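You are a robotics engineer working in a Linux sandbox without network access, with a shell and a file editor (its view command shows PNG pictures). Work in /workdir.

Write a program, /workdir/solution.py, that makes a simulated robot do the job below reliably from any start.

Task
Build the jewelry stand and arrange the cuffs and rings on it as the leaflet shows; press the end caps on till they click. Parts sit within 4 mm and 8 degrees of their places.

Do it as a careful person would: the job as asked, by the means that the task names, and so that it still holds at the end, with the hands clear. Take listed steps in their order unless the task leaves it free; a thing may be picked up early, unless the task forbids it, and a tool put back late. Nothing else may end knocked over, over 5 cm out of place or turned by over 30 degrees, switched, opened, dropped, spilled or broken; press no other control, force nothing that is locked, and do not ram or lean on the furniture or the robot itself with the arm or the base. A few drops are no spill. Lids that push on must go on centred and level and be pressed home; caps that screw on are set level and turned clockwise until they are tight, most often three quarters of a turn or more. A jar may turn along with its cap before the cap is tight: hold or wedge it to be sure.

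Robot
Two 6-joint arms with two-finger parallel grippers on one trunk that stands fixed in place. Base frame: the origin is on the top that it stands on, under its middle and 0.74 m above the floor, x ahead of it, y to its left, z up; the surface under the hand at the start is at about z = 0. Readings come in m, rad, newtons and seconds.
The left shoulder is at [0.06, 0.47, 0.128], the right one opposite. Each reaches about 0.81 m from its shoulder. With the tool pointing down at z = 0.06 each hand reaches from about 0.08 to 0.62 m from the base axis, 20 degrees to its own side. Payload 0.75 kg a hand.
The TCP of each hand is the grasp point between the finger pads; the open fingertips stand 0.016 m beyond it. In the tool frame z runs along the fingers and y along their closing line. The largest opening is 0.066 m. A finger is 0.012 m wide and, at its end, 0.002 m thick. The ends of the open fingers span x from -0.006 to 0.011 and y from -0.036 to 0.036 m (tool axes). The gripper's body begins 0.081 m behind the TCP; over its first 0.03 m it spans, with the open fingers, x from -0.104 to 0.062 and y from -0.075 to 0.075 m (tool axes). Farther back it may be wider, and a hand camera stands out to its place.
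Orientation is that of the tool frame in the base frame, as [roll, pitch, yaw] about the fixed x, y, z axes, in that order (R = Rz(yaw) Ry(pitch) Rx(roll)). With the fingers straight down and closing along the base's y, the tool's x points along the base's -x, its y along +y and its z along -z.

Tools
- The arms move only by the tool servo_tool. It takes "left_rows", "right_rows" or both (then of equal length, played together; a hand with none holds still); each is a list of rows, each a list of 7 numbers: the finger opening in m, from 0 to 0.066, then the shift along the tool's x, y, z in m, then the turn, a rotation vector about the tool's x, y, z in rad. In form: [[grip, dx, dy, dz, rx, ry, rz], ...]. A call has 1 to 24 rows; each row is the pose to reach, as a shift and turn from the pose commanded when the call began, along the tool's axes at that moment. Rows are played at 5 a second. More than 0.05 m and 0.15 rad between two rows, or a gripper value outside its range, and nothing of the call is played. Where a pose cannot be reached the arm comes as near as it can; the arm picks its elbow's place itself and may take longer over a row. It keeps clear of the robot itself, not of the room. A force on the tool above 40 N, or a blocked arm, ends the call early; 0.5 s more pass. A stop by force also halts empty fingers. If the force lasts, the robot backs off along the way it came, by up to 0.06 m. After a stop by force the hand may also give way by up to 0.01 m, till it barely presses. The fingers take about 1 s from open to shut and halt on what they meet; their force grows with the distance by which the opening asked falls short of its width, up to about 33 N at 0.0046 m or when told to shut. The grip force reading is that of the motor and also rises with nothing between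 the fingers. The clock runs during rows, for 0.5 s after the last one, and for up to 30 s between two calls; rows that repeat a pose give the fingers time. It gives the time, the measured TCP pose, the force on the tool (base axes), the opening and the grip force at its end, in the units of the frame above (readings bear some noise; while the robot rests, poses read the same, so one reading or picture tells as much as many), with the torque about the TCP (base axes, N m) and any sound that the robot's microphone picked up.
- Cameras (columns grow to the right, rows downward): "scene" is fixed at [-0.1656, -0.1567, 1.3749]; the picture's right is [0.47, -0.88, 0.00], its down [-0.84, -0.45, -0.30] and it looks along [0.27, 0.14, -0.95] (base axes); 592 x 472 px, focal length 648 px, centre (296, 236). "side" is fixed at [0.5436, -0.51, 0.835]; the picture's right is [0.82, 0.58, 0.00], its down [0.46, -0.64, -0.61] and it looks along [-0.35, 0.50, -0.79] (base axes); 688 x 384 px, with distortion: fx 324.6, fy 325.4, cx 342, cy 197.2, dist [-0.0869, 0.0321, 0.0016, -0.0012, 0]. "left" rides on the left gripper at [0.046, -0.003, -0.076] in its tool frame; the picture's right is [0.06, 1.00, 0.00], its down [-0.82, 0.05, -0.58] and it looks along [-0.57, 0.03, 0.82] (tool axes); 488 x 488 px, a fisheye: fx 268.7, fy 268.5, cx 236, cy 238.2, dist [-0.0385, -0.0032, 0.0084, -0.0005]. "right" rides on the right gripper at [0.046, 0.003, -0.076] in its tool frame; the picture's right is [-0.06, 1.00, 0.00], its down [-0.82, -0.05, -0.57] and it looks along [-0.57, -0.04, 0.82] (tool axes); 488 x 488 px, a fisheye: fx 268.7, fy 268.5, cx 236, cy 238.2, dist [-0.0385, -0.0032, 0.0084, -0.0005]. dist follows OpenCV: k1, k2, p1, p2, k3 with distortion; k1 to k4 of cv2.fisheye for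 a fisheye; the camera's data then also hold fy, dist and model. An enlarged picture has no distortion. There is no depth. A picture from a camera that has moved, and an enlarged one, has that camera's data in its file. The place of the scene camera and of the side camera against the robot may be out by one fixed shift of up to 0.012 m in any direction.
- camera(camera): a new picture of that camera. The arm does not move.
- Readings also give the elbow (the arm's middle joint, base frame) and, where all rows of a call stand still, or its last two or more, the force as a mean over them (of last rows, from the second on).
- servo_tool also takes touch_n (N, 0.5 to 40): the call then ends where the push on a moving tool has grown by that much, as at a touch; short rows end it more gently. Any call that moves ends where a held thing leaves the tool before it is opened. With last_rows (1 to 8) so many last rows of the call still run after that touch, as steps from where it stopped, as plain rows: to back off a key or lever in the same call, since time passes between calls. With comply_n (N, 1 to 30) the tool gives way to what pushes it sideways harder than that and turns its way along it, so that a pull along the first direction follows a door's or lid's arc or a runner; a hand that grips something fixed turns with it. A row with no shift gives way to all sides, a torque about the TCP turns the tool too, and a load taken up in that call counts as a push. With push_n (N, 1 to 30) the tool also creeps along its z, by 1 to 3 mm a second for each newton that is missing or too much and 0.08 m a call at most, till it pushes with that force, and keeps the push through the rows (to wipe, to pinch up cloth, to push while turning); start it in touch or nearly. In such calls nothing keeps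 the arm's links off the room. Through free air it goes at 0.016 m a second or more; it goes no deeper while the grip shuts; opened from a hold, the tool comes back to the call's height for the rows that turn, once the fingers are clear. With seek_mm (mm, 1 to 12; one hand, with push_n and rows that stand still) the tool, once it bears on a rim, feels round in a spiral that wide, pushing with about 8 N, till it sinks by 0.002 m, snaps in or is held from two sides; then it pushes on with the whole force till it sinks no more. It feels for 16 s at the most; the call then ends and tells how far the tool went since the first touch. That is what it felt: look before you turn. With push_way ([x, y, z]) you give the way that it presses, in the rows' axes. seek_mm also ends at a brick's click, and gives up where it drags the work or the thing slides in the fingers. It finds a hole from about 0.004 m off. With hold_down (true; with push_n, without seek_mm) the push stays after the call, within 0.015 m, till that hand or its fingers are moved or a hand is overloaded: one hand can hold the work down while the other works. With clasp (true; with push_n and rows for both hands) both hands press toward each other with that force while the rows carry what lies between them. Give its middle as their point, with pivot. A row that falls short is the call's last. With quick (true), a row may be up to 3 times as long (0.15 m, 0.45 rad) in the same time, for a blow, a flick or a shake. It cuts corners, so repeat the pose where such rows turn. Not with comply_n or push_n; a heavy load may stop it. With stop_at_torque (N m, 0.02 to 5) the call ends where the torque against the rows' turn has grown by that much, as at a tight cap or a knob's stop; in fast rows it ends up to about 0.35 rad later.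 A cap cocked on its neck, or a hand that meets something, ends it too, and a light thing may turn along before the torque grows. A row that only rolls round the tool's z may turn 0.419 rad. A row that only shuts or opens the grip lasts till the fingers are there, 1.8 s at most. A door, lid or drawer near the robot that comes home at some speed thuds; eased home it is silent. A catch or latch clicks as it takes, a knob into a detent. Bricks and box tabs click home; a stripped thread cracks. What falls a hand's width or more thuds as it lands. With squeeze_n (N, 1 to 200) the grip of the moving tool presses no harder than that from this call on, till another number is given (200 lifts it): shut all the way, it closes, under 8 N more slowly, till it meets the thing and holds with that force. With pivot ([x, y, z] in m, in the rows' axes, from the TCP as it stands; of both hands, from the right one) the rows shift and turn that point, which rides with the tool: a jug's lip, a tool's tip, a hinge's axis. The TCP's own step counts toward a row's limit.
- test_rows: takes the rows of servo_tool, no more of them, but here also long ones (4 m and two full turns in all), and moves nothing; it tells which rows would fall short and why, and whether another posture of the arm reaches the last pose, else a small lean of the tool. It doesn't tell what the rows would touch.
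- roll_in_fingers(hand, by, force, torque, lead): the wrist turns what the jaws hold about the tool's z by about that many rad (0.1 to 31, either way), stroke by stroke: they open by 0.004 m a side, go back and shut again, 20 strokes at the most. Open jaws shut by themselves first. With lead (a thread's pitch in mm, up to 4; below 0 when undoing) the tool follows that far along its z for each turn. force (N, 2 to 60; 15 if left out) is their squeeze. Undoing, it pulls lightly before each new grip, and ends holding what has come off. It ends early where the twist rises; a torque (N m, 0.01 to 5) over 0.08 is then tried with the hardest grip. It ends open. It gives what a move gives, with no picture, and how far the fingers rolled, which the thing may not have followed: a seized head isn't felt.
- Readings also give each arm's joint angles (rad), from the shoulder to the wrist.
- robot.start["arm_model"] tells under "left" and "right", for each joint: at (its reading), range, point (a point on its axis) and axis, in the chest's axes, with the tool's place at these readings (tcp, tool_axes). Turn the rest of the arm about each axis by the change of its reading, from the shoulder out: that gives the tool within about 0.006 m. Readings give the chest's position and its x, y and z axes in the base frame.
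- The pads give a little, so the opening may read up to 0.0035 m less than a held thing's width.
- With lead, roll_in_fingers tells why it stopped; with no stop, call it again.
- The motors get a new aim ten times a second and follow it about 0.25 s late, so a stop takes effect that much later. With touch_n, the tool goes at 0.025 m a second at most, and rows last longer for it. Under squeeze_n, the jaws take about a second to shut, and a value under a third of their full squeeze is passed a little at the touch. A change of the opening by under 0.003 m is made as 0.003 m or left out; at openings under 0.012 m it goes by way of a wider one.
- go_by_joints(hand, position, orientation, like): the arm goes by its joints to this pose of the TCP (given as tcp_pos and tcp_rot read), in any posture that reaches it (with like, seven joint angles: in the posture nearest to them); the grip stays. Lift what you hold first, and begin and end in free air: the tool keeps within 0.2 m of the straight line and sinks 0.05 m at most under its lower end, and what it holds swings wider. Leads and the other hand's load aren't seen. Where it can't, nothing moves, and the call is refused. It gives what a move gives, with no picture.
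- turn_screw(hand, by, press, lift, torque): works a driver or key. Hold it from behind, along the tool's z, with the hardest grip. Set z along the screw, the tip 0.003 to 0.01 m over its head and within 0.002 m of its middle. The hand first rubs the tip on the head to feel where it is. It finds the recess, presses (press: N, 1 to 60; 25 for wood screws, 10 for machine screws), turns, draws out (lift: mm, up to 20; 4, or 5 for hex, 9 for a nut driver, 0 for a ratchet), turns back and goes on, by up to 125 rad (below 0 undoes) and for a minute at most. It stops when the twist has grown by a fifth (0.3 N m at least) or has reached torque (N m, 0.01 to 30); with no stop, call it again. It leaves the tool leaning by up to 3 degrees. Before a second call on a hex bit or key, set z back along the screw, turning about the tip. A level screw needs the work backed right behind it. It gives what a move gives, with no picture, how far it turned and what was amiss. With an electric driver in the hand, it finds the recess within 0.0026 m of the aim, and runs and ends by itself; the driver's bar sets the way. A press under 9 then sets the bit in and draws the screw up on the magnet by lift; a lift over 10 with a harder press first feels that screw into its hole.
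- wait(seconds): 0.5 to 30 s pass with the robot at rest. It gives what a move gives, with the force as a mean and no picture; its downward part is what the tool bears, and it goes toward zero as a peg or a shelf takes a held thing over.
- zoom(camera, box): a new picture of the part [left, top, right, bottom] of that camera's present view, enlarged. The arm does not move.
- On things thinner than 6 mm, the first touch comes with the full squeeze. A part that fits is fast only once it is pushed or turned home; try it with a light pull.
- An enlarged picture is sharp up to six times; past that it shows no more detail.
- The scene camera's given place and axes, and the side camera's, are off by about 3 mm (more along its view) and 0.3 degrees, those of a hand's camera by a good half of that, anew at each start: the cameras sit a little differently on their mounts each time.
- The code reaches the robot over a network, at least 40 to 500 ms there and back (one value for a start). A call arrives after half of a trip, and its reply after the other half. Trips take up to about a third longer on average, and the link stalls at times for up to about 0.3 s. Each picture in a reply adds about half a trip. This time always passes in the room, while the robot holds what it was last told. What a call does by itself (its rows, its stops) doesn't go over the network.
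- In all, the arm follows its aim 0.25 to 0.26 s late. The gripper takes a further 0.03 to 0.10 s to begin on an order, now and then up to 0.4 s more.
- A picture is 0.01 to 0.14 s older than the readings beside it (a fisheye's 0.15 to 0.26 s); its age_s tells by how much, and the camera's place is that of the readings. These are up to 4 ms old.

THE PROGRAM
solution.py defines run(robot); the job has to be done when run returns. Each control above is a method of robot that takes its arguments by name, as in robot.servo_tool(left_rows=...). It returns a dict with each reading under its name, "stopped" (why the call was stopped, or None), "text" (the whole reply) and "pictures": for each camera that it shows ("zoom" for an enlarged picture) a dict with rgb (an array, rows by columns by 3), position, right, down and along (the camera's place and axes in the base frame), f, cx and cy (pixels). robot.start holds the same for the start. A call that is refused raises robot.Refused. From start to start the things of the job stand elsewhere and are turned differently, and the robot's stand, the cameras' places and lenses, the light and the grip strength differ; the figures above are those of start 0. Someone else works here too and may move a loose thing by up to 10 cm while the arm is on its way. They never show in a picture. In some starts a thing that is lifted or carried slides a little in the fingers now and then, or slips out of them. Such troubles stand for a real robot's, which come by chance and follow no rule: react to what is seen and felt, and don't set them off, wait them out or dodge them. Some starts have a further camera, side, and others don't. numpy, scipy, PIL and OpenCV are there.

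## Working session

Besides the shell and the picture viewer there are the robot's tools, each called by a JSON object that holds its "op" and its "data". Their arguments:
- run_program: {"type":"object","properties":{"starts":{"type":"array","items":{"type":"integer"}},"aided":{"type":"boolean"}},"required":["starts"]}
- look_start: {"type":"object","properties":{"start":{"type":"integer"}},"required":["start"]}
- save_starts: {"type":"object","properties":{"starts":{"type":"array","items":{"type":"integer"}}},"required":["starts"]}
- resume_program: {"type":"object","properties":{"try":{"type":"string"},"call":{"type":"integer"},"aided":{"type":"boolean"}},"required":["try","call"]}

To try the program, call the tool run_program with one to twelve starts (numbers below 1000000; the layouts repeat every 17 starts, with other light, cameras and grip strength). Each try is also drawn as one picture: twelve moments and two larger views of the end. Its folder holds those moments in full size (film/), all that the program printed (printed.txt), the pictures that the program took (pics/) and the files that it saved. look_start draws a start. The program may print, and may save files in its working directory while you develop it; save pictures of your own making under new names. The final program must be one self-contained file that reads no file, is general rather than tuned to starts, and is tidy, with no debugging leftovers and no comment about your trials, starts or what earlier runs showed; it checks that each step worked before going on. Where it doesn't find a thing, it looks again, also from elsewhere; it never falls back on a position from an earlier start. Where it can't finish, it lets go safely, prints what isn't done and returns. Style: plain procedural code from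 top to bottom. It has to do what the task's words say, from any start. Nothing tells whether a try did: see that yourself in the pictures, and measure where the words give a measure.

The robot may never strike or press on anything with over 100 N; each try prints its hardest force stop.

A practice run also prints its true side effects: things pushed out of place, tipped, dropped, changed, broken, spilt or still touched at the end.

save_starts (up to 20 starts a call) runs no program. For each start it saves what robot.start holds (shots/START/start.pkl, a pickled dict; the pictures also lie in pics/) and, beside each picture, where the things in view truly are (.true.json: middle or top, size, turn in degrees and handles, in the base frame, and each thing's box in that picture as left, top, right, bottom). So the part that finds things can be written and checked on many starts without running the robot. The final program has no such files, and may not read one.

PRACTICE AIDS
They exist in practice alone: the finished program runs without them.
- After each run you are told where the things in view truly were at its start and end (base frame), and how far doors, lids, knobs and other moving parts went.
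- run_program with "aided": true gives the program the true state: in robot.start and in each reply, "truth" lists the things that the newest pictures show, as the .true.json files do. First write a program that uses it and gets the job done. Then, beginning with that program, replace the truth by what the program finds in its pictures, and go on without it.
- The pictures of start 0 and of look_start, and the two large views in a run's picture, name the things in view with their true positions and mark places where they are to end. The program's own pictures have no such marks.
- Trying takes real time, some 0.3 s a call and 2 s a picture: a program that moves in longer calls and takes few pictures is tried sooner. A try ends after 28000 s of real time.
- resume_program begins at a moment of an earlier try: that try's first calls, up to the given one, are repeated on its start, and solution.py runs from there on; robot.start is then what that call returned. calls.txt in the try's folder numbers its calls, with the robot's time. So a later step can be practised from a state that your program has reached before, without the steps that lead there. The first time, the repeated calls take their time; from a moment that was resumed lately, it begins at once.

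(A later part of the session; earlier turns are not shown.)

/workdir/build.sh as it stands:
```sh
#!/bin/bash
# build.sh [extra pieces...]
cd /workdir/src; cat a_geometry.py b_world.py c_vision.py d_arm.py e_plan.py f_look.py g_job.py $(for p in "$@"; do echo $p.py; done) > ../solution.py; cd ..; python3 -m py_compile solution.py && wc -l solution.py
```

```bash
cd /workdir && cat src/g_job.py
```

```text
# ---------------------------------------------------------------------------------------- the job

# How far a held part may be from where it is expected: squared up by the pads, after a slide, or askew.
IN_HAND = spread((0.7, 0.05, 0.7), (0.05, 1, 0.05)), spread((6, 0.05, 6), (0.05, 12, 0.05)), spread((3, 1, 3), 6)
TRIES = 8


def measure(view, part, slack, blockers):
    """The best fit of a part near its noted pose; a fit that strays from it has to be clearly better."""
    results = [refit(view, part, part["pose"], slack, blockers)]
    points = apply(part["pose"], part["shape"]["points"] * 1.2)
    if np.ptp(ground_height(points)) > 0 and not part["seat"]:
        results += fits_lying(view, part, part["pose"], blockers)
    results.append(refit(view, part, part["pose"], LOOSE, blockers))
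    scores = [result["support"] for result in results] - np.r_[0, np.full(len(results) - 2, 0.03), 0.15]
    best = results[scores.argmax()]
    return dict(best, found=scores.max() > 0.33 and best["weakest"] > 0.17)


def sight(arm, part):
    """Measures a part that lies under the hand; forgets it if it isn't there."""
    view, blockers = look(arm, part), blockers_of(arm["cell"]["parts"], part)
    result = measure(view, part, LEVEL, blockers)
    if not result["found"]:
        rule_out(part)
        raise Setback(f"the {part['name']} isn't where it was")
    part["pose"] = result["pose"]
    if part["kind"] in ("upright", "cap", "cone", "dish") and not part["seat"]:
        gains = [refit(view, part, part["pose"] @ pose(R=R), LYING, blockers)["gain"] for R in (np.eye(3), OVER)]
        if gains[1] * odds(part, part["pose"] @ pose(R=OVER)) > 1.12 * gains[0] * odds(part, part["pose"]) > 0:
            part["pose"] = part["pose"] @ pose(R=OVER)
            raise Setback(f"the {part['name']} lies the other way round")
    return view


def follow(view, part, blockers):
    """Renews the pose of a part that is in its seat, if the view shows it well."""
    result = refit(view, part, part["pose"], SEATED, blockers)
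    if result["weakest"] > 0.4 and result["length"] > 2 * part["shape"]["radius"]:
        part["pose"] = result["pose"]


def take(move):
    """Comes down on a part, grips it and lifts it."""
    arm, part = move["arm"], move["part"]
    grasp = inv(part["pose"]) @ move["take"]
    height = clearing_height(part, part["pose"], move["take"])
    arm["grip"] = min(move["width"] + MARGIN, WIDE_OPEN)
    travel(arm, joints_for(arm, raised(move["take"], height + HOVER)))
    for tolerance in (1.2 * MM, 0.8 * MM):
        sight(arm, part)
        align(arm, raised(part["pose"] @ grasp, height), TIPS, tolerance, 2 * MM)
    glide(arm, raised(part["pose"] @ grasp, 3 * MM))
    align(arm, part["pose"] @ grasp, TIPS, 0.9 * MM, 0.6 * MM)
    offset = step_to(np.eye(4), inv(true_tool(arm)) @ part["pose"] @ grasp)
    part["in hand"] = moved(np.eye(4), offset * [1, 0, 1, 0, 1, 0]) @ inv(grasp)
    set_grip(arm, 0)
    forget(part)
    if not -5 * MM < arm["opening"] - move["width"] < 3 * MM:
        raise Setback(f"the fingers missed the {part['name']}")
    arm["held"] = part
    glide(arm, raised(true_tool(arm), height + HOVER), learn=False)


def sight_in_hand(arm, view, target):
    """Measures how the part sits in the fingers, and checks that it can go into its seat like that."""
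    part, turn = arm["held"], np.kron(np.eye(2), view["tool"][:3, :3])
    results = [fit(view, part["shape"], view["tool"] @ part["in hand"],
                   turn @ carried(slack, part["in hand"][:3, 3] - TIPS) @ turn.T, blockers_of(arm["cell"]["parts"]))
               for slack in IN_HAND]
    best = np.argmax([result["support"] for result in results] - np.array([0, 0.05, 0.15]))
    if results[best]["support"] > 0.4:
        part["in hand"] = inv(view["tool"]) @ results[best]["pose"]
    elif target["seat"]:
        raise Setback(f"the {part['name']} isn't seen in the hand")
    if best and target["seat"] and not np.isfinite(move_as_held(arm, [target])["cost"]):
        raise Setback(f"the {part['name']} has slid too far in the fingers")


def aim(arm, target, near, view):
    """Measures what the held part goes onto; gives the tool's pose that puts the one on the other."""
    part, parts, goal = arm["held"], arm["cell"]["parts"], target["pose"].copy()
    for seat in target["parents"]:
        parent = seat["part"]
        follow(view, parent, [*blockers_of(parts, parent), (part["shape"], view["tool"] @ part["in hand"])])
        shift = nearest_alike(parent, parent["pose"], seat["pose"]) @ inv(seat["pose"])
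        point = np.r_[seat["pose"][:2, 3], goal[2, 3]]
        shares = np.array(dict(cuff=(1, 0.4), ring=(0, 0)).get(part["kind"], (1, 1))) / len(target["parents"])
        goal[:2, 3] += shares * (apply(shift, point) - point)[:2]
        if part["kind"] == "cap":
            goal[:3, :3] = rot(2, np.arctan2(shift[1, 0], shift[0, 0])) @ goal[:3, :3]
    return nearest_alike(part, goal, near @ part["in hand"]) @ inv(part["in hand"])


def lower(arm, T, entry):
    """Lowers the tool onto T in small steps till it is held up; gives its height over T."""
    wanted = height = true_tool(arm)[2, 3] - T[2, 3]
    while wanted > -3 * MM:
        step = 2.5 * MM if wanted > entry - 5 * MM else np.clip(wanted - MM, 2.5 * MM, 12 * MM)
        wanted, before = wanted - step, height
        glide(arm, raised(T, wanted), learn=wanted > entry + MM)
        height = true_tool(arm)[2, 3] - T[2, 3]
        if height > wanted + 3.5 * MM and before - height < 0.5 * step:
            break
    return height


def set_in(arm, target, T):
    """Lowers the held part into its place; where it lands on a rim, lifts it and tries a little aside."""
    part, entry = arm["held"], target["entry"]
    foot = np.r_[target["pose"][:2, 3], apply(target["pose"], part["shape"]["points"])[:, 2].min()]
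    inward = unit((arm["shoulder"] - T)[:3, 3] * [1, 1, 0]) * 0.4 * MM * (entry < 20 * MM)
    for attempt in range(14):
        if attempt % 3 == 0:
            view = look(arm)
            sight_in_hand(arm, view, target)
            T = aim(arm, target, T, view)
            align(arm, raised(T, entry + 5 * MM), apply(inv(T), foot), 1.2 * MM, 1.5 * MM)
            T = aim(arm, target, T, look(arm))
        aside = pose(inward + rot(2, 2.4 * attempt) @ Y * 0.7 * MM * np.sqrt(max(attempt - 1, 0)))
        align(arm, raised(aside @ T, entry + 3.5 * MM), apply(inv(T), foot), 0.6 * MM, 1.5 * MM)
        height = lower(arm, aside @ T, entry)
        if height < max(0.45 * entry if entry < 20 * MM else 0, 4 * MM) or arm["clicked"] or attempt and not entry:
            break
        glide(arm, raised(T, entry + 6 * MM + HOVER * (attempt % 3 == 2)), learn=False)
    else:
        raise Setback(f"the {part['name']} doesn't go in")
    if part["kind"] in ("cuff", "ring") and target["seat"]:
        glide(arm, raised(T, height + 2 * MM), learn=False)
        T = aim(arm, target, T, look(arm))
        align(arm, raised(T, height + 2 * MM), part["in hand"][:3, 3], 0.7 * MM, 1.2 * MM)


def let_go(arm):
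    """Opens the fingers a little and lifts them clear of the part."""
    part, tool = arm["held"], true_tool(arm)
    part.update({"pose": tool @ part["in hand"], "ruled out": []})
    arm["held"] = None
    set_grip(arm, arm["opening"] + MARGIN + MM)
    glide(arm, raised(tool, clearing_height(part, part["pose"], tool) + HOVER / 2), learn=False)


def sits_in(part, seat, across):
    """Whether a part is at the height of a seat, is turned like it, and is no farther aside than this."""
    miss = step_to(nearest_alike(part, part["pose"], seat["pose"]), seat["pose"])
    return (norm(miss[:2]) < across and abs(miss[2]) < 4.5 * MM
            and norm(miss[3:]) < max(7 * DEG, 3 * MM / part["shape"]["radius"]))


def put(move):
    """Carries the held part to its target, sets it in, lets go and checks how it sits."""
    arm, part, target = move["arm"], move["part"], move["target"]
    travel(arm, joints_for(arm, raised(move["put"], target["entry"] + 4 * MM + HOVER)))
    arm["clicked"] = False
    try:
        set_in(arm, target, move["put"])
    except Setback:
        if not arm["clicked"]:
            raise
    if target["seat"]:
        part["seat"], target["part"] = target, part
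        target["clicked"] = arm["clicked"] and part["kind"] == "cap"
    let_go(arm)
    if target["seat"] and target["clicked"]:
        return
    part["pose"][2, 3] = target["pose"][2, 3]
    view = sight(arm, part)
    if not sits_in(part, target, 6 * MM):
        part["seat"] = None
    for other in arm["cell"]["parts"]:
        if other["seat"] and other is not part:
            follow(view, other, blockers_of(arm["cell"]["parts"], other))


def push_till_click(arm):
    """Pushes straight down with the fingertips, harder and harder, and then eases off."""
    start, correction = arm["q"], np.zeros(6)
    axes, points, tool = chain(start + arm["errors"][6:12])
    give = dot(axes, np.cross(apply(tool, TIP_CORNER) - points, -Z)) / STIFFNESS
    arm["clicked"] = False
    for push in np.arange(4, 44, 2.5):
        play(arm, [at_rest(arm, start) + give * push + correction] * 2)
        correction = correction + 0.7 * (start - arm["q"]) * [1, 0.3, 0.3, 1, 1, 1]
        if arm["clicked"] or arm["force"] > 32:
            break
    play(arm, np.linspace(arm["command"], at_rest(arm, arm["q"]) + 3 * give, 5)[1:])


def press_home(cell, seat):
    """Presses a cap home with the shut fingertips on its middle, and leaves its upright standing straight."""
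    cap, top, tilts, options = seat["part"], Z * 7 * MM, np.arange(10, 50, 5) * DEG, []
    for arm in cell["arms"]:
        R = rot(2, np.arctan2(*(cap["pose"] - arm["shoulder"])[1::-1, 3])) @ rot(1, -tilts) @ DOWN
        T = pose(apply(cap["pose"], top) - R @ TIP_CORNER, R)
        costs = strain(joints_for(arm, raised(T, HOVER))) + (tilts / (30 * DEG)) ** 2
        options.append((costs.min(), arm, T[costs.argmin()]))
    _, arm, T = min(options, key=lambda option: option[0])
    make_way(arm)
    arm["grip"] = 0.0
    travel(arm, joints_for(arm, raised(T, HOVER)))
    for height, tolerance in ((8 * MM, 1.2 * MM), (4 * MM, 0.7 * MM)):
        follow(look(arm, cap), cap, blockers_of(cell["parts"], cap))
        T[:3, 3] += apply(cap["pose"], top) - apply(T, TIP_CORNER)
        align(arm, raised(T, height), TIP_CORNER, tolerance, 1.5 * MM)
    lower(arm, T, 0)
    if not seat["clicked"]:
        try:
            push_till_click(arm)
        finally:
            seat["clicked"] = arm["clicked"]
    T[:2, 3] += seat["pose"][:2, 3] - apply(cap["pose"], top)[:2]
    T[2, 3] = true_tool(arm)[2, 3] - 2.5 * MM
    goal = T.copy()
    for _ in range(5):
        glide(arm, goal, learn=False)
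        miss = (apply(T, TIP_CORNER) - apply(true_tool(arm), TIP_CORNER))[:2]
        if norm(miss) < 0.8 * MM:
            break
        goal[:2, 3] += 0.6 * miss
    cap["pose"][:2, 3] = seat["pose"][:2, 3] - miss
    glide(arm, raised(T, 5 * MM), learn=False)
    arm["grip"] = 40 * MM
    glide(arm, raised(T, HOVER), learn=False)
    result = measure(look(arm, cap), cap, SEATED, blockers_of(cell["parts"], cap))
    if result["found"]:
        cap["pose"] = result["pose"]
    if not seat["clicked"] and not (result["found"] and sits_in(cap, seat, 6 * MM)):
        cap["seat"] = None


def is_filled(seat):
    return seat["part"] is not None and seat["part"]["seat"] is seat


def is_done(seat):
    """Cuffs and caps have room to stray, and are measured; the other parts are held by their seats."""
    if not is_filled(seat):
        return False
    kind = seat["part"]["kind"]
    return kind not in ("cap", "cuff") or sits_in(seat["part"], seat, 2.6 * MM) and (kind == "cuff" or seat["clicked"])


def loose_parts(cell, name):
    return [part for part in cell["parts"] if part["name"] == name and part["pose"] is not None and not part["seat"]]


def find(cell, name):
    """The loose parts of a name; looks for them, from more and more places, if none is known."""
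    if not cell["surveyed"] or not loose_parts(cell, name):
        survey(cell)
    if not loose_parts(cell, name):
        hunt(cell, lambda: loose_parts(cell, name))
    if not loose_parts(cell, name):
        for part in cell["parts"]:
            part["ruled out"] = part["ruled out"][1:]
        raise Setback(f"no {name} is in sight")
    return loose_parts(cell, name)


def work_on(cell, seat):
    """Makes one move toward getting a step of the leaflet done."""
    if is_filled(seat) and seat["part"]["kind"] == "cap":
        return press_home(cell, seat)
    parts = [seat["part"]] if is_filled(seat) else find(cell, seat["name"])
    for part in parts:
        if not part["seat"] and sits_in(part, seat, 3 * MM):
            part["seat"], seat["part"] = seat, part
            return
    move = plan(cell, parts, seat)
    if not np.isfinite(move["cost"]):
        for part in loose_parts(cell, seat["name"]):
            rule_out(part)
        raise Setback(f"no way to take the {seat['name']}")
    make_way(move["arm"])
    take(move)
    put(move)


def inspect(cell):
    """Looks at the stand from both sides and renews the poses of its parts; forgets those that are gone."""
    parts, views = cell["parts"], []
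    for arm in cell["arms"]:
        make_way(arm)
        for point in np.array([(STAND_X, 40, 90), (-40, 50, 40)]) * [1, np.sign(SHOULDERS[arm["hand"]][1, 3]), 1] * MM:
            postures = vantages(arm, point, 0.16)
            if len(postures):
                arm["grip"] = WIDE_OPEN
                travel(arm, postures[strain(postures).argmin()])
                views.append(look(arm))
        park(arm)
    for seat in [seat for seat in cell["seats"][::-1] if is_filled(seat)]:
        part = seat["part"]
        results = [measure(view, part, SEATED, blockers_of(parts, part)) for view in views if view["located"]]
        found = [result for result in results if result["found"]]
        fixed = seat["clicked"] or any(is_filled(other) and other["part"]["pose"][2, 3] > part["pose"][2, 3]
                                       and (any(parent is seat for parent in other["parents"])
                                            or norm((other["pose"] - seat["pose"])[:2, 3]) < MM)
                                       for other in cell["seats"])
        if found:
            part["pose"] = max(found, key=lambda result: result["gain"])["pose"]
            if not fixed and not sits_in(part, seat, 6 * MM):
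                part["seat"] = None
        elif not fixed and any(result["length"] > 2 * part["shape"]["radius"] for result in results):
            forget(part)


def recover(arm):
    """Gets a hand clear of the work, and sets down what it holds on a free spot."""
    note(arm, arm["robot"].wait(seconds=1.5))
    if arm["held"] and arm["opening"] < 5 * MM:
        arm["held"]["fallen"], arm["held"] = True, None
    if not arm["held"]:
        set_grip(arm, max(arm["grip"], arm["opening"] + MARGIN, 20 * MM))
    if true_tool(arm)[2, 3] < 0.18:
        drive(arm, np.linspace(arm["q"], lifted(arm["q"], true_tool(arm)[2, 3] + 0.06), 8)[1:], learn=False)
    if arm["held"]:
        move = move_as_held(arm, resting_places(arm["cell"], arm["held"]))
        if not np.isfinite(move["cost"]):
            raise Setback(f"no place to put the {arm['held']['name']} down")
        put(move)


def let_down(arm):
    """The last resort for a held part: lowers it straight down till it is held up, and lets go."""
    part, tool = arm["held"], true_tool(arm)
    lower(arm, raised(tool, -apply(tool @ part["in hand"], part["shape"]["points"])[:, 2].min()), 0)
    let_go(arm)
    forget(part)


def succeeds(cell, action, *arguments):
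    try:
        action(*arguments)
    except (Setback, cell["robot"].Refused) as setback:
        print("Setback:", setback)
        cell["surveyed"] = False
        return False
    return True


def attempt(cell, action, *arguments):
    """Does a piece of work and tells whether it went through; if not, gets the hands empty and clear."""
    if succeeds(cell, action, *arguments):
        return True
    for arm in cell["arms"]:
        if not any(succeeds(cell, recover, arm) for _ in range(3)) and arm["held"]:
            succeeds(cell, let_down, arm)
    return False


def set_up(robot):
    """The record of the cell: arms, parts and seats."""
    cell = dict(robot=robot, arms=[], parts=[], seats=[], surveyed=False)
    for hand in SHOULDERS:
        arm = {"robot": robot, "cell": cell, "hand": hand, "grip": WIDE_OPEN, "held": None, "sag": np.zeros(6),
               "band": np.ones(6), "errors": np.zeros(24), "doubt": ERRORS, "last look": np.zeros(6), "adrift": True}
        note(arm, robot.start)
        arm["command"] = arm["q"]
        cell["arms"].append(arm)
    place_robot(cell, at(-350, 0, 0))
    for name, T, entry, parents in STEPS:
        cell["seats"].append(dict(name=name, pose=T, entry=entry * MM, seat=True, part=None, clicked=False, tries=0,
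                                  parents=[cell["seats"][k] for k in parents]))
    grasps = {name: grasps_of(kind) for name, kind in KINDS.items()}
    for name in PARTS:
        colour, kind = name.split()
        pockets = KINDS[kind].get("pockets", []) + [seat["pose"] for seat in cell["seats"] if seat["name"] == name]
        cell["parts"].append({**KINDS[kind], "name": name, "kind": kind, "colour": colour, "grasps": grasps[kind],
                              "pockets": pockets, "pose": None, "seat": None, "ruled out": [], "fallen": False})
    return cell


def get_bearings(cell):
    """Finds the plate and the parts, and learns where the hands truly are."""
    for arm in cell["arms"]:
        go_by_joints(arm, at_rest(arm, parking(arm)))
    locate_plate(cell)
    survey(cell)
    for arm in cell["arms"]:
        calibrate(arm)
    hunt(cell, lambda: all(part["pose"] is not None for part in cell["parts"]))


def build(cell):
    """Goes through the leaflet's steps in their order, then inspects the stand and mends what is amiss."""
    for _ in range(3):
        for seat in cell["seats"]:
            while not is_done(seat) and seat["tries"] < TRIES:
                seat["tries"] += 1
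                attempt(cell, work_on, cell, seat)
            if not is_filled(seat):
                return
        if attempt(cell, inspect, cell) and all(is_done(seat) for seat in cell["seats"]):
            return


def run(robot):
    cell = set_up(robot)
    if any(attempt(cell, get_bearings, cell) for _ in range(3)):
        build(cell)
    for arm in cell["arms"]:
        attempt(cell, park, arm)
    undone = [seat["name"] for seat in cell["seats"] if not is_done(seat)]
    print("Not done: " + ", ".join(undone) if undone else "Done: both caps clicked, and all parts are in their places.")
```

```bash
cd /workdir && cat src/z_debug.py st.py lg.sh res.sh ed.py; sed -n 272,282p src/c_vision.py
```

```text
import time as _time, os as _os, pickle as _pickle, traceback as _tb
np.set_printoptions(precision=1,suppress=True,linewidth=220)
_S=dict(clock=0,truth=None,O=None,n=0,pic=0,ov=None,cell=None,f=None,t0=_time.time())
def _L(*a):
    _S['f'].write('%.0f '%_S['clock']+' '.join(str(x) for x in a)+'\n'); _S['f'].flush()
class _Spy:
    def __init__(s,r): s._r=r; s.Refused=r.Refused; s.start=r.start
    def __getattr__(s,n):
        f=getattr(s._r,n)
        def g(*a,**k):
            r=f(*a,**k); _S['clock']=r.get('clock',_S['clock']); _S['n']+=1; _S['r']=r
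            if r.get('truth'): _S['truth']=r['truth']
            odd=[l for l in r['text'].split('\n') if l and not l.startswith(('clock','left_','right_','chest','left joints','right joints')) and n not in('camera','zoom')]
            if odd or r.get('stopped'): _L('   REPLY',_S['n'],r.get('stopped'),odd)
            return r
        return g
def _things(t): return t['things'] if isinstance(t,dict) else t
def _err(part,T):
    if not _S['truth'] or _S['O'] is None or T is None: return ''
    c=apply(T,np.array([0,0,0.004*(part['kind']=='cuff')]))
    cand=[t for t in _things(_S['truth']) if part['kind'] in t['name'].replace('earring','').replace('ring cone','cone') and (part['kind'] not in('cuff','ring') or part['colour'] in t['name'])]
    if not cand: return 'no truth'
    t=min(cand,key=lambda t:norm(np.array(t['centre'])-_S['O']-c))
    return 'err%s tilt %.0f/%s'%((c-np.array(t['centre'])+_S['O'])*1e3,np.degrees(np.arccos(np.clip(T[2,2],-1,1))),t.get('tilt'))
def _p(T): return 'None' if T is None else '%s%s'%(T[:3,3]*1e3,Rotation.from_matrix(T[:3,:3]).as_euler('xyz',degrees=True).round())
def _wrap(name):
    def deco(w):
        f=globals()[name]; globals()[name]=lambda *a,**k:w(f,*a,**k)
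    return deco
def _flush():
    if _S['ov'] is not None: cv2.imwrite('ov/%03d.jpg'%_S['ov'][2],_S['ov'][1][...,::-1],[cv2.IMWRITE_JPEG_QUALITY,88])
    _S['ov']=None
def _draw(view,shape,T,blockers,col):
    k=2 if view['fisheye'] is not None else 1
    if _S['ov'] is None or _S['ov'][0] is not view['rgb']:
        _flush(); im=(255*(view['rgb']/255)**0.7).astype(np.uint8); im[view['free']==0]//=2
        _S['ov']=(view['rgb'],cv2.resize(im,None,fx=k,fy=k,interpolation=cv2.INTER_CUBIC),_S['n'])
    P=outline(shape,T,view['T'][:3,3],blockers)[0]
    for u in (project(view,P[in_view(view,P)])+0.5)*k-0.5 if len(P) else []:
        cv2.circle(_S['ov'][1],tuple(np.rint(u*16).astype(int).tolist()),10,col,-1,cv2.LINE_AA,4)
@_wrap('fit')
def _(f,view,shape,guess,cov,blockers=()):
    r=f(view,shape,guess,cov,blockers); _S['fit']=r; _S['fits']=_S.get('fits',[])[-9:]+[dict(r,_s=shape)]
    if view['fisheye'] is not None and not _S.get('searching'): _draw(view,shape,r['pose'],blockers,(0,255,0) if 'planes' in shape else (255,255,0))
    return r
@_wrap('search')
def _(f,view,parts,least):
    new=[p for p in parts if p['pose'] is None]; t=_time.process_time(); _S['searching']=1
    if view['fisheye'] is None and new: _pickle.dump(dict(rgb=view['rgb'].astype(np.uint8),T=view['T'],f=view['f'],centre=view['centre'],free=np.packbits(view['free']),known=[p['pose'] for p in parts],base=_S['cell']['base']),open('view%03d.pkl'%_S['n'],'wb'))
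    f(view,parts,least); _S['searching']=0
    _L('search',_S['n'],'%.0fs'%(_time.process_time()-t))
    for p in new: _L('   found',p['name'],_p(p['pose']),'m%.2f'%p.get('merit',0),_err(p,p['pose']))
    _draw(view,FIXTURE,np.eye(4),(),(255,255,0))
    for p in parts:
        if p['pose'] is not None: _draw(view,p['shape'],p['pose'],blockers_of(parts,p),(0,255,0))
    _flush()
@_wrap('set_up')
def _(f,robot):
    _S['cell']=f(robot); return _S['cell']
@_wrap('locate_plate')
def _(f,cell):
    f(cell); _L('plate',_p(inv(cell['base'])),_S['O'])
@_wrap('calibrate_mount')
def _(f,arm):
    f(arm); _L('mount',_p(arm['mount']),'%.2f'%_S['fit']['support'])
@_wrap('look')
def _(f,arm,but=None):
    v=f(arm,but); r=_S['fit']
    _pickle.dump(dict(png=cv2.imencode('.png',v['rgb'].astype(np.uint8))[1],free=np.packbits(v['free']),**{k:v[k] for k in('T','tool','f','centre','fisheye','doubt')},opening=arm['opening'],hand=arm['hand'],parts=[(p['name'],p['pose']) for p in arm['cell']['parts']],held=arm['held'] and (arm['held']['name'],arm['held']['in hand']),truth=_S['truth'],O=_S['O']),open('ov/%03d.pkl'%_S['n'],'wb'))
    _L('  look',_S['n'],arm['hand'][0],'sup %.2f len %.2f'%(r['support'],r['length']),'' if v['located'] else 'LOST','corr',step_to(pose(v['tool'][:3,3]),r['pose'])[3:]*1e3,(_S.get('pre',v['tool'])[:3,3]-v['tool'][:3,3])*1e3,'rest',arm['errors'][18:]*1e3); return v
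@_wrap('play')
def _(f,arm,c):
    r=f(arm,c)
    if 'shoulder' in arm: _S['pre']=true_tool(arm)
    return r
@_wrap('sight')
def _(f,arm,part):
    T=part['pose']; _S['fits']=[]; _S['g']=[]
    try: return f(arm,part)
    finally: _L('  sight',_S['n'],part['name'],' '.join('%.2f/%.2f'%(r['support'],r['weakest']) for r in _S['fits'] if r['length']<8*part['shape']['radius']*4 and 'planes' in r['_s']),'moved',step_to(T,part['pose'] if part['pose'] is not None else T)*np.r_[[1e3]*3,[57.3]*3],_p(part['pose']),_err(part,part['pose']),'flip %.2f'%(_S['g'][-1]/_S['g'][-2]) if len(_S['g'])>3 and part['kind'] in('upright','cap','cone','dish') and not part['seat'] else '')
@_wrap('refit')
def _(f,*a):
    r=f(*a); _S['g']=_S.get('g',[])[-20:]+[r['gain']+1e-9]; return r
@_wrap('aim')
def _(f,arm,target,near,view):
    part=arm['held']; T=f(arm,target,near,view); k=len(target['parents'])
    _L('  aim',' '.join('%.2f'%r['support'] for r in _S['fits'][len(_S['fits'])-k:]),'goal',step_to(target['pose'],T@part['in hand'])[:3]*1e3,_err(part,true_tool(arm)@part['in hand'])); return T
@_wrap('sight_in_hand')
def _(f,arm,view,target):
    part=arm['held']; H=part['in hand']
    try: f(arm,view,target)
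    finally: _L('  inhand',_S['n'],' '.join('%.2f'%r['support'] for r in _S['fits'][-3:]),'slid',step_to(H,part['in hand'])*np.r_[[1e3]*3,[57.3]*3],_err(part,true_tool(arm)@part['in hand']))
@_wrap('glide')
def _(f,arm,T,learn=True):
    f(arm,T,learn); e=step_to(T,true_tool(arm))*1e3; _L('      glide',_S['n'],'z%.1f'%(T[2,3]*1e3),'miss',e,'F',np.array(_S['r'][arm['hand']+'_contact_force']),*(['sag',arm['sag']*1e3,'band',arm['band']] if learn else [_err(arm['held'],true_tool(arm)@arm['held']['in hand']) if arm['held'] else '']))
@_wrap('travel')
def _(f,arm,q):
    t=_S['clock']; a=arm['adrift']; f(arm,q); _L('    travel',_S['n'],arm['hand'][0],'%.0fs'%(_S['clock']-t),'q',(q*57.3).round(),'miss',(arm['q']-q)*1e3,'resync' if a else '')
@_wrap('lower')
def _(f,arm,T,entry):
    h=f(arm,T,entry); p=arm['held']; _L('  lower',_S['n'],'%.1f of %.0f'%(h*1e3,entry*1e3),*([_p(true_tool(arm)@p['in hand']),_err(p,true_tool(arm)@p['in hand'])] if p else [])); return h
@_wrap('set_grip')
def _(f,arm,o):
    f(arm,o); _L('    grip %.1f -> %.1f'%(o*1e3,arm['opening']*1e3),_S['r'][arm['hand']+'_grip_force'])
@_wrap('push_till_click')
def _(f,arm):
    g=globals()['play']; T=true_tool(arm); Q=[]
    def p(arm,c):
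        g(arm,c); Q.append('%.0f:%s'%(arm['force'],(apply(true_tool(arm),TIP_CORNER)-apply(T,TIP_CORNER))*1e3))
    globals()['play']=p
    try: f(arm)
    finally: globals()['play']=g
    _L('  pressed',arm['clicked'],arm['hand'],'%.0f'%np.degrees(np.arccos(-T[2,2])),apply(T,TIP_CORNER)*1e3,*Q[::3],*Q[-2:])
@_wrap('press_home')
def _(f,cell,seat):
    _L('PRESS',_S['n']); f(cell,seat); _L('  after press',_p(seat['part']['pose']),_err(seat['part'],seat['part']['pose']))
@_wrap('measure')
def _(f,view,part,slack,blockers):
    r=f(view,part,slack,blockers); _S.setdefault('m',[]).append((part,r)); return r
@_wrap('inspect')
def _(f,cell):
    _S['m']=[]; _dump(cell); f(cell)
    for s in cell['seats']:
        p=s['part']; _L('  inspect',s['name'],is_done(s),' '.join('%.2f/%.2f/%.0f'%(r['support'],r['weakest'],r['length']/p['shape']['radius']) for q,r in _S['m'] if q is p),*([step_to(s['pose'],p['pose'])[:3]*1e3,_err(p,p['pose'])] if p['pose'] is not None else []))
def _ix(l,x): return None if x is None else [i for i,y in enumerate(l) if y is x][0]
def _dump(cell):
    _pickle.dump(dict(base=cell['base'],scene=cell['scene'],surveyed=cell['surveyed'],O=_S['O'],n=_S['n'],arms=[{k:v for k,v in a.items() if k not in('robot','cell','held')} for a in cell['arms']],
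        parts=[(p['pose'],_ix(cell['seats'],p['seat']),p['ruled out'],p['fallen']) for p in cell['parts']],seats=[(_ix(cell['parts'],s['part']),s['clicked'],s['tries']) for s in cell['seats']]),open('ov/state%04d.pkl'%_S['n'],'wb'))
def _load(cell,d):
    place_robot(cell,d['base']); cell.update(scene=d['scene'],surveyed=d['surveyed']); _S['O']=d['O']; _S['n']=d['n']
    for a,b in zip(cell['arms'],d['arms']): a.update(b)
    for p,(T,s,r,*x) in zip(cell['parts'],d['parts']): p.update({'fallen':any(x),'pose':T,'seat':None if s is None else cell['seats'][s],'ruled out':r})
    for s,(p,c,t) in zip(cell['seats'],d['seats']): s.update(part=None if p is None else cell['parts'][p],clicked=c,tries=max(t-1,0))
@_wrap('work_on')
def _(f,cell,seat):
    _dump(cell)
    if _STOP and _ix(cell['seats'],seat)>=_STOP: raise _Stop()
    f(cell,seat)
@_wrap('get_bearings')
def _(f,cell):
    if _STATE: _load(cell,_pickle.loads(__import__('base64').b64decode(_STATE)))
    else: f(cell)
class _Stop(Exception): pass
_STOP=0; _STATE=None
@_wrap('plan')
def _(f,cell,parts,seat):
    t=_time.process_time(); m=f(cell,parts,seat)
    if not np.isfinite(m['cost']): return m
    _L('PLAN',_S['n'],seat['name'],m['arm']['hand'],'cost %.1f'%m['cost'],'direct' if m['target'] is seat else 'VIA '+_p(m['target']['pose']),'w%.0f'%(m['width']*1e3),'tilts %.0f %.0f'%tuple(np.degrees(np.arccos(-m[k][2,2])) for k in('take','put')),'%.1fs'%(_time.process_time()-t)); return m
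@_wrap('put')
def _(f,m):
    f(m); _L('PUT',m['part']['name'],'seated' if m['part']['seat'] else 'loose' if m['target']['seat'] else 'aside',_p(m['part']['pose']))
_init=Setback.__init__
def _sb(s,*a): _L('SETBACK',_S['n'],*a); _init(s,*a)
Setback.__init__=_sb
_real_run=run
def run(robot):
    _os.makedirs('ov',exist_ok=True); _S['f']=open('log.txt','w'); t=robot.start.get('truth')
    if t:
        _S['truth']=t; c=[x['centre'] for x in _things(t) if x['name']=='ring cone' and abs(x['centre'][2]-0.047)<0.002]
        for x,y in [(x,y) for x in (.375,.325) for y in (.06,.01,-.04)]:
            if any(abs(k[0]-x-.075)<.003 and min(abs(k[1]-y+.18),abs(k[1]-y+.235))<.002 for k in c): _S['O']=np.array([x,y,0])
    try: _real_run(_Spy(robot))
    except _Stop: pass
    except Exception as e: open('crash.txt','w').write(_tb.format_exc()); _L('CRASH',repr(e)); print('CRASH',repr(e))
    finally: _flush(); _L('END calls',_S['n'],'cpu %.0f real %.0f'%(_time.process_time(),_time.time()-_S['t0']))
import sys,re,glob
for a in sys.argv[1:]:
  for d in sorted(glob.glob('/workdir/runs/%s*'%a)):
    out=[]; cur=None
    for l in open(d+'/log.txt'):
        w=l.split()
        if len(w)<2: continue
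        if w[1]=='PLAN': cur=[w[4][:3]+w[5][0].upper()+('*' if 'VIA' in l else '')+'@'+w[2]+':']; out.append(cur)
        elif w[1]=='lower' and cur is not None: cur.append('%.0f'%float(w[3]))
        elif w[1]=='pressed': cur.append('P'+w[2][0]+re.findall(r'(\d+):\[',l)[-2])
        elif w[1]=='PRESS': cur=['press@'+w[2]+':']; out.append(cur)
        elif w[1]=='inspect' and 'False' in l: out.append(['\n   '+' '.join(w[1:])+'\n  '])
        elif w[1]=='PUT' and 'loose' in l: cur.append('LOOSE')
        elif w[1] in('SETBACK','CRASH'): out.append(['\n   '+' '.join(w[1:])[:130]+'\n  '])
        elif w[1]=='REPLY' and "['heard: snap']" not in l: out.append(['\n   '+' '.join(w[1:])[:150]+'\n  '])
        elif 'LOST' in l: out.append(['LOST@'+w[2]])
        elif w[1]=='search' and w[0]!='4': out.append(['s'+w[2]])
        elif w[1]=='found' and 'None' in l and (not out or 'none' not in out[-1][0]): out.append(['none:'+w[2]+w[3]])
        elif w[1]=='END': out.append([' '.join(w)])
    print(d.split('/')[-1],' '.join(c[0]+','.join(c[1:]) for c in out))
#!/bin/bash
# lg.sh run-dir [pattern]  : the main lines of a log
grep -E "${2:-PLAN|PUT|SETBACK|lower|pressed|REPLY|LOST|END|Error|found.*None}" runs/$1*/log.txt -h | sed -E 's/ +/ /g; s/\[ /[/g; s/ \]/]/g' | cut -c1-${3:-170}
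#!/bin/bash
# res.sh run call [stop-seat] : build solution.py to go on from a dumped state
./build.sh z_debug; echo "_STATE='$(base64 -w0 runs/$1/ov/state$(printf %04d $2).pkl)'; _STOP=${3:-0}" >> solution.py
def sub(path,a,b,n=1):
    path='/workdir/src/'+path+'.py'
    s=open(path).read(); assert s.count(a)==n,(path,a,s.count(a)); open(path,'w').write(s.replace(a,b))
def func(path,name,new):
    import re
    path='/workdir/src/'+path+'.py'; s=open(path).read()
    i=s.index('\ndef '+name+'(')+1; m=re.search(r'\n\n\n(?=\S)',s[i:]); j=i+m.start() if m else len(s.rstrip('\n'))
    open(path,'w').write(s[:i]+new.strip('\n')+s[j:] if new else s[:i-2]+s[j:])

def unexplained_edges(view, known):
    """Edge strength all over the picture, without the fixture and the parts that are known."""
    tone = view["tone"]
    strength = dot(*[cv2.Sobel(tone, -1, 1, 0) / 4] * 2) + dot(*[cv2.Sobel(tone, -1, 0, 1) / 4] * 2)
    strength = strength / (strength + 3) * cv2.erode(view["free"], np.ones((5, 5)))
    pixels = np.indices(strength[::4, ::4].shape).transpose(1, 2, 0)[..., ::-1] * 4
    places = onto_level(view, pixels, 15 * MM)
    rims = np.min([np.abs(distance((T, size * [1, 1, 9]), places)) for T, size in GROUND], 0) < 9 * MM
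    weight = np.where(rims | (ground_height(places) > 20 * MM), 0.4, 1.0)
    strength *= cv2.resize(weight, strength.shape[::-1], interpolation=cv2.INTER_NEAREST)
```

```bash
cd /workdir && ./build.sh z_debug && df -h . | tail -1 && du -sh runs && ls runs | tail -5
```

```text
1858 solution.py
/dev/vda        252G  3.5G   78G   5% /
2.0G	runs
018_start0
019_start0
020_start1021
020_start1023
020_start1029
```

{"op": "run_program", "data": {"starts": [1029,1020,1022,1032], "aided": true}}

```text
start 1029: the program ran to its end; ended at 1412 s after 885 calls; force stops 0; side effects: none; picture: runs/021_start1029/film.png
truly, at the start (base frame, m): walnut upright middle [0.399, 0.326, 0.064], turned 176.0 degrees; walnut upright middle [0.454, 0.39, 0.064], turned 113.0 degrees; velvet bar middle [0.36, 0.305, 0.025], turned -90.0 degrees; gold cuff middle [0.23, -0.127, 0.033], turned -169.0 degrees; silver cuff middle [0.159, 0.025, 0.008], turned -53.0 degrees; black cuff middle [0.329, -0.306, 0.033], turned -164.0 degrees; teal cuff middle [0.469, -0.293, 0.033], turned 63.0 degrees; ring cone middle [0.45, -0.12, 0.047], turned -90.0 degrees; ring cone middle [0.45, -0.175, 0.047], turned -90.0 degrees; gold ring middle [0.22, 0.045, 0.014], turned 111.0 degrees; red ring middle [0.226, -0.319, 0.014], turned -104.0 degrees; silver ring middle [0.086, 0.007, 0.005], turned 105.0 degrees; green ring middle [0.465, -0.082, 0.014], turned 118.0 degrees; pink earring dish middle [0.2, 0.161, 0.022], turned 127.0 degrees; brass end cap middle [0.305, 0.239, 0.016], turned -54.0 degrees; brass end cap middle [0.226, 0.367, 0.016], turned 112.0 degrees
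truly, at the end (base frame, m): walnut upright middle [0.41, 0.146, 0.071], turned 90.0 degrees; walnut upright middle [0.41, -0.026, 0.071], turned 90.0 degrees; velvet bar middle [0.41, 0.059, 0.098], turned 90.0 degrees; gold cuff middle [0.411, 0.115, 0.093], turned 90.0 degrees; silver cuff middle [0.412, 0.078, 0.093], turned -90.0 degrees; black cuff middle [0.412, 0.044, 0.093], turned -90.0 degrees; teal cuff middle [0.411, 0.006, 0.093], turned 90.0 degrees; ring cone middle [0.333, -0.02, 0.049], turned -107.0 degrees; ring cone middle [0.333, 0.035, 0.049], turned -122.0 degrees; gold ring middle [0.333, 0.035, 0.034], turned -74.0 degrees; red ring middle [0.333, 0.035, 0.043], turned 59.0 degrees; silver ring middle [0.333, -0.02, 0.034], turned -119.0 degrees; green ring middle [0.332, -0.021, 0.043], turned 86.0 degrees; pink earring dish middle [0.34, 0.12, 0.029], turned -98.0 degrees; brass end cap middle [0.41, 0.146, 0.123], turned -90.0 degrees; brass end cap middle [0.41, -0.026, 0.123], turned -90.0 degrees
Setback: the left arm was stopped: stopped in row 9 (left hand): the held thing left the tool; the commanded pose is now the measured one
Done: both caps clicked, and all parts are in their places.

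start 1020: the program ran to its end; ended at 1518 s after 833 calls; force stops 0; side effects: none; picture: runs/021_start1020/film.png
truly, at the start (base frame, m): walnut upright middle [0.299, 0.368, 0.064], turned 59.0 degrees; walnut upright middle [0.433, 0.373, 0.064], turned 38.0 degrees; velvet bar middle [0.36, 0.305, 0.025], turned -90.0 degrees; gold cuff middle [0.356, -0.174, 0.033], turned -170.0 degrees; silver cuff middle [0.269, 0.055, 0.033], turned -164.0 degrees; black cuff middle [0.315, -0.197, 0.033], turned 0.0 degrees; teal cuff middle [0.17, -0.197, 0.028], turned 108.0 degrees; ring cone middle [0.45, -0.12, 0.047], turned -90.0 degrees; ring cone middle [0.45, -0.175, 0.047], turned -90.0 degrees; gold ring middle [0.335, -0.289, 0.014], turned -168.0 degrees; red ring middle [0.446, -0.309, 0.014], turned -136.0 degrees; silver ring middle [0.152, 0.01, 0.005], turned 13.0 degrees; green ring middle [0.174, -0.25, 0.005], turned -41.0 degrees; pink earring dish middle [0.251, 0.257, 0.022], turned -106.0 degrees; brass end cap middle [0.163, 0.239, 0.012], turned 133.0 degrees; brass end cap middle [0.216, 0.347, 0.016], turned 165.0 degrees
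truly, at the end (base frame, m): walnut upright middle [0.41, 0.146, 0.071], turned 91.0 degrees; walnut upright middle [0.41, -0.026, 0.071], turned -90.0 degrees; velvet bar middle [0.41, 0.059, 0.098], turned 90.0 degrees; gold cuff middle [0.412, 0.114, 0.093], turned -90.0 degrees; silver cuff middle [0.411, 0.077, 0.093], turned 90.0 degrees; black cuff middle [0.411, 0.042, 0.093], turned 90.0 degrees; teal cuff middle [0.411, 0.005, 0.093], turned -90.0 degrees; ring cone middle [0.333, -0.02, 0.049], turned -110.0 degrees; ring cone middle [0.333, 0.035, 0.049], turned -132.0 degrees; gold ring middle [0.333, 0.036, 0.034], turned 43.0 degrees; red ring middle [0.333, 0.036, 0.043], turned 105.0 degrees; silver ring middle [0.332, -0.019, 0.034], turned 147.0 degrees; green ring middle [0.332, -0.021, 0.043], turned -81.0 degrees; pink earring dish middle [0.34, 0.119, 0.029], turned -1.0 degrees; brass end cap middle [0.41, 0.146, 0.123], turned -90.0 degrees; brass end cap middle [0.41, -0.026, 0.123], turned -89.0 degrees
Done: both caps clicked, and all parts are in their places.

start 1022: the program ran to its end; ended at 609 s after 322 calls; force stops 0; side effects: none; picture: runs/021_start1022/film.png
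truly, at the start (base frame, m): walnut upright middle [0.275, 0.137, 0.064], turned -175.0 degrees; walnut upright middle [0.13, 0.296, 0.018], turned 81.0 degrees; velvet bar middle [0.385, 0.366, 0.025], turned 155.0 degrees; gold cuff middle [0.309, -0.203, 0.033], turned -24.0 degrees; silver cuff middle [0.156, 0.04, 0.024], turned -154.0 degrees; black cuff middle [0.461, -0.285, 0.033], turned -171.0 degrees; teal cuff middle [0.204, -0.237, 0.033], turned -178.0 degrees; ring cone middle [0.45, -0.17, 0.047], turned -90.0 degrees; ring cone middle [0.45, -0.225, 0.047], turned -90.0 degrees; gold ring middle [0.175, -0.395, 0.005], turned 69.0 degrees; red ring middle [0.099, -0.194, 0.005], turned -3.0 degrees; silver ring middle [0.172, -0.072, 0.005], turned 14.0 degrees; green ring middle [0.417, -0.222, 0.014], turned -85.0 degrees; pink earring dish middle [0.254, -0.081, 0.022], turned 86.0 degrees; brass end cap middle [0.375, 0.16, 0.016], turned 3.0 degrees; brass end cap middle [0.254, 0.335, 0.016], turned -17.0 degrees
truly, at the end (base frame, m): walnut upright middle [0.41, -0.076, 0.071], turned 90.0 degrees; walnut upright middle [0.241, -0.003, 0.027], turned -90.0 degrees; velvet bar middle [0.385, 0.366, 0.025], turned 155.0 degrees; gold cuff middle [0.309, -0.203, 0.033], turned -24.0 degrees; silver cuff middle [0.156, 0.04, 0.024], turned -154.0 degrees; black cuff middle [0.461, -0.285, 0.033], turned -171.0 degrees; teal cuff middle [0.204, -0.237, 0.033], turned -178.0 degrees; ring cone middle [0.45, -0.17, 0.047], turned -90.0 degrees; ring cone middle [0.45, -0.225, 0.047], turned -90.0 degrees; gold ring middle [0.175, -0.395, 0.005], turned 69.0 degrees; red ring middle [0.099, -0.194, 0.005], turned -3.0 degrees; silver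 ring middle [0.172, -0.072, 0.005], turned 14.0 degrees; green ring middle [0.417, -0.222, 0.014], turned -85.0 degrees; pink earring dish middle [0.254, -0.081, 0.022], turned 86.0 degrees; brass end cap middle [0.375, 0.16, 0.016], turned 3.0 degrees; brass end cap middle [0.254, 0.335, 0.016], turned -17.0 degrees
Setback: the walnut upright lies the other way round
Setback: the walnut upright lies the other way round
Setback: the walnut upright lies the other way round
Setback: the walnut upright lies the other way round
Setback: the walnut upright lies the other way round
Setback: the walnut upright lies the other way round
Setback: the walnut upright lies the other way round
Not done: walnut upright, velvet bar, gold cap, gold cap, gold cuff, silver cuff, black cuff, teal cuff, walnut cone, walnut cone, gold ring, silver ring, red ring, green ring, pink dish

start 1032: the program ran to its end; ended at 379 s after 279 calls; force stops 0; side effects: none; picture: runs/021_start1032/film.png
truly, at the start (base frame, m): walnut upright middle [0.374, 0.235, 0.03], turned 179.0 degrees; walnut upright middle [0.261, 0.33, 0.017], turned 0.0 degrees; velvet bar middle [0.317, 0.369, 0.025], turned -2.0 degrees; gold cuff middle [0.306, -0.288, 0.033], turned -148.0 degrees; silver cuff middle [0.392, -0.273, 0.033], turned 168.0 degrees; black cuff middle [0.147, -0.208, 0.024], turned 150.0 degrees; teal cuff middle [0.286, -0.379, 0.028], turned 45.0 degrees; ring cone middle [0.45, -0.17, 0.047], turned -90.0 degrees; ring cone middle [0.45, -0.225, 0.047], turned -90.0 degrees; gold ring middle [0.236, -0.245, 0.014], turned 41.0 degrees; red ring middle [0.193, -0.16, 0.014], turned -109.0 degrees; silver ring middle [0.468, -0.342, 0.014], turned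 -92.0 degrees; green ring middle [0.146, -0.118, 0.005], turned 76.0 degrees; pink earring dish middle [0.241, -0.049, 0.022], turned -26.0 degrees; brass end cap middle [0.235, 0.193, 0.016], turned -15.0 degrees; brass end cap middle [0.201, 0.289, 0.016], turned -131.0 degrees
truly, at the end (base frame, m): walnut upright middle [0.374, 0.235, 0.03], turned 179.0 degrees; walnut upright middle [0.261, 0.33, 0.017], turned 0.0 degrees; velvet bar middle [0.317, 0.369, 0.025], turned -2.0 degrees; gold cuff middle [0.306, -0.288, 0.033], turned -148.0 degrees; silver cuff middle [0.392, -0.273, 0.033], turned 168.0 degrees; black cuff middle [0.147, -0.208, 0.024], turned 150.0 degrees; teal cuff middle [0.286, -0.379, 0.028], turned 45.0 degrees; ring cone middle [0.45, -0.17, 0.047], turned -90.0 degrees; ring cone middle [0.45, -0.225, 0.047], turned -90.0 degrees; gold ring middle [0.236, -0.245, 0.014], turned 41.0 degrees; red ring middle [0.193, -0.16, 0.014], turned -109.0 degrees; silver ring middle [0.468, -0.342, 0.014], turned -92.0 degrees; green ring middle [0.146, -0.118, 0.005], turned 76.0 degrees; pink earring dish middle [0.241, -0.049, 0.022], turned -26.0 degrees; brass end cap middle [0.235, 0.193, 0.016], turned -15.0 degrees; brass end cap middle [0.201, 0.289, 0.016], turned -131.0 degrees
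Setback: the walnut upright lies the other way round
Setback: the walnut upright lies the other way round
Setback: the walnut upright lies the other way round
Setback: the walnut upright lies the other way round
Setback: the walnut upright lies the other way round
Setback: the walnut upright lies the other way round
Setback: the walnut upright lies the other way round
Setback: the walnut upright lies the other way round
Not done: walnut upright, walnut upright, velvet bar, gold cap, gold cap, gold cuff, silver cuff, black cuff, teal cuff, walnut cone, walnut cone, gold ring, silver ring, red ring, green ring, pink dish
```

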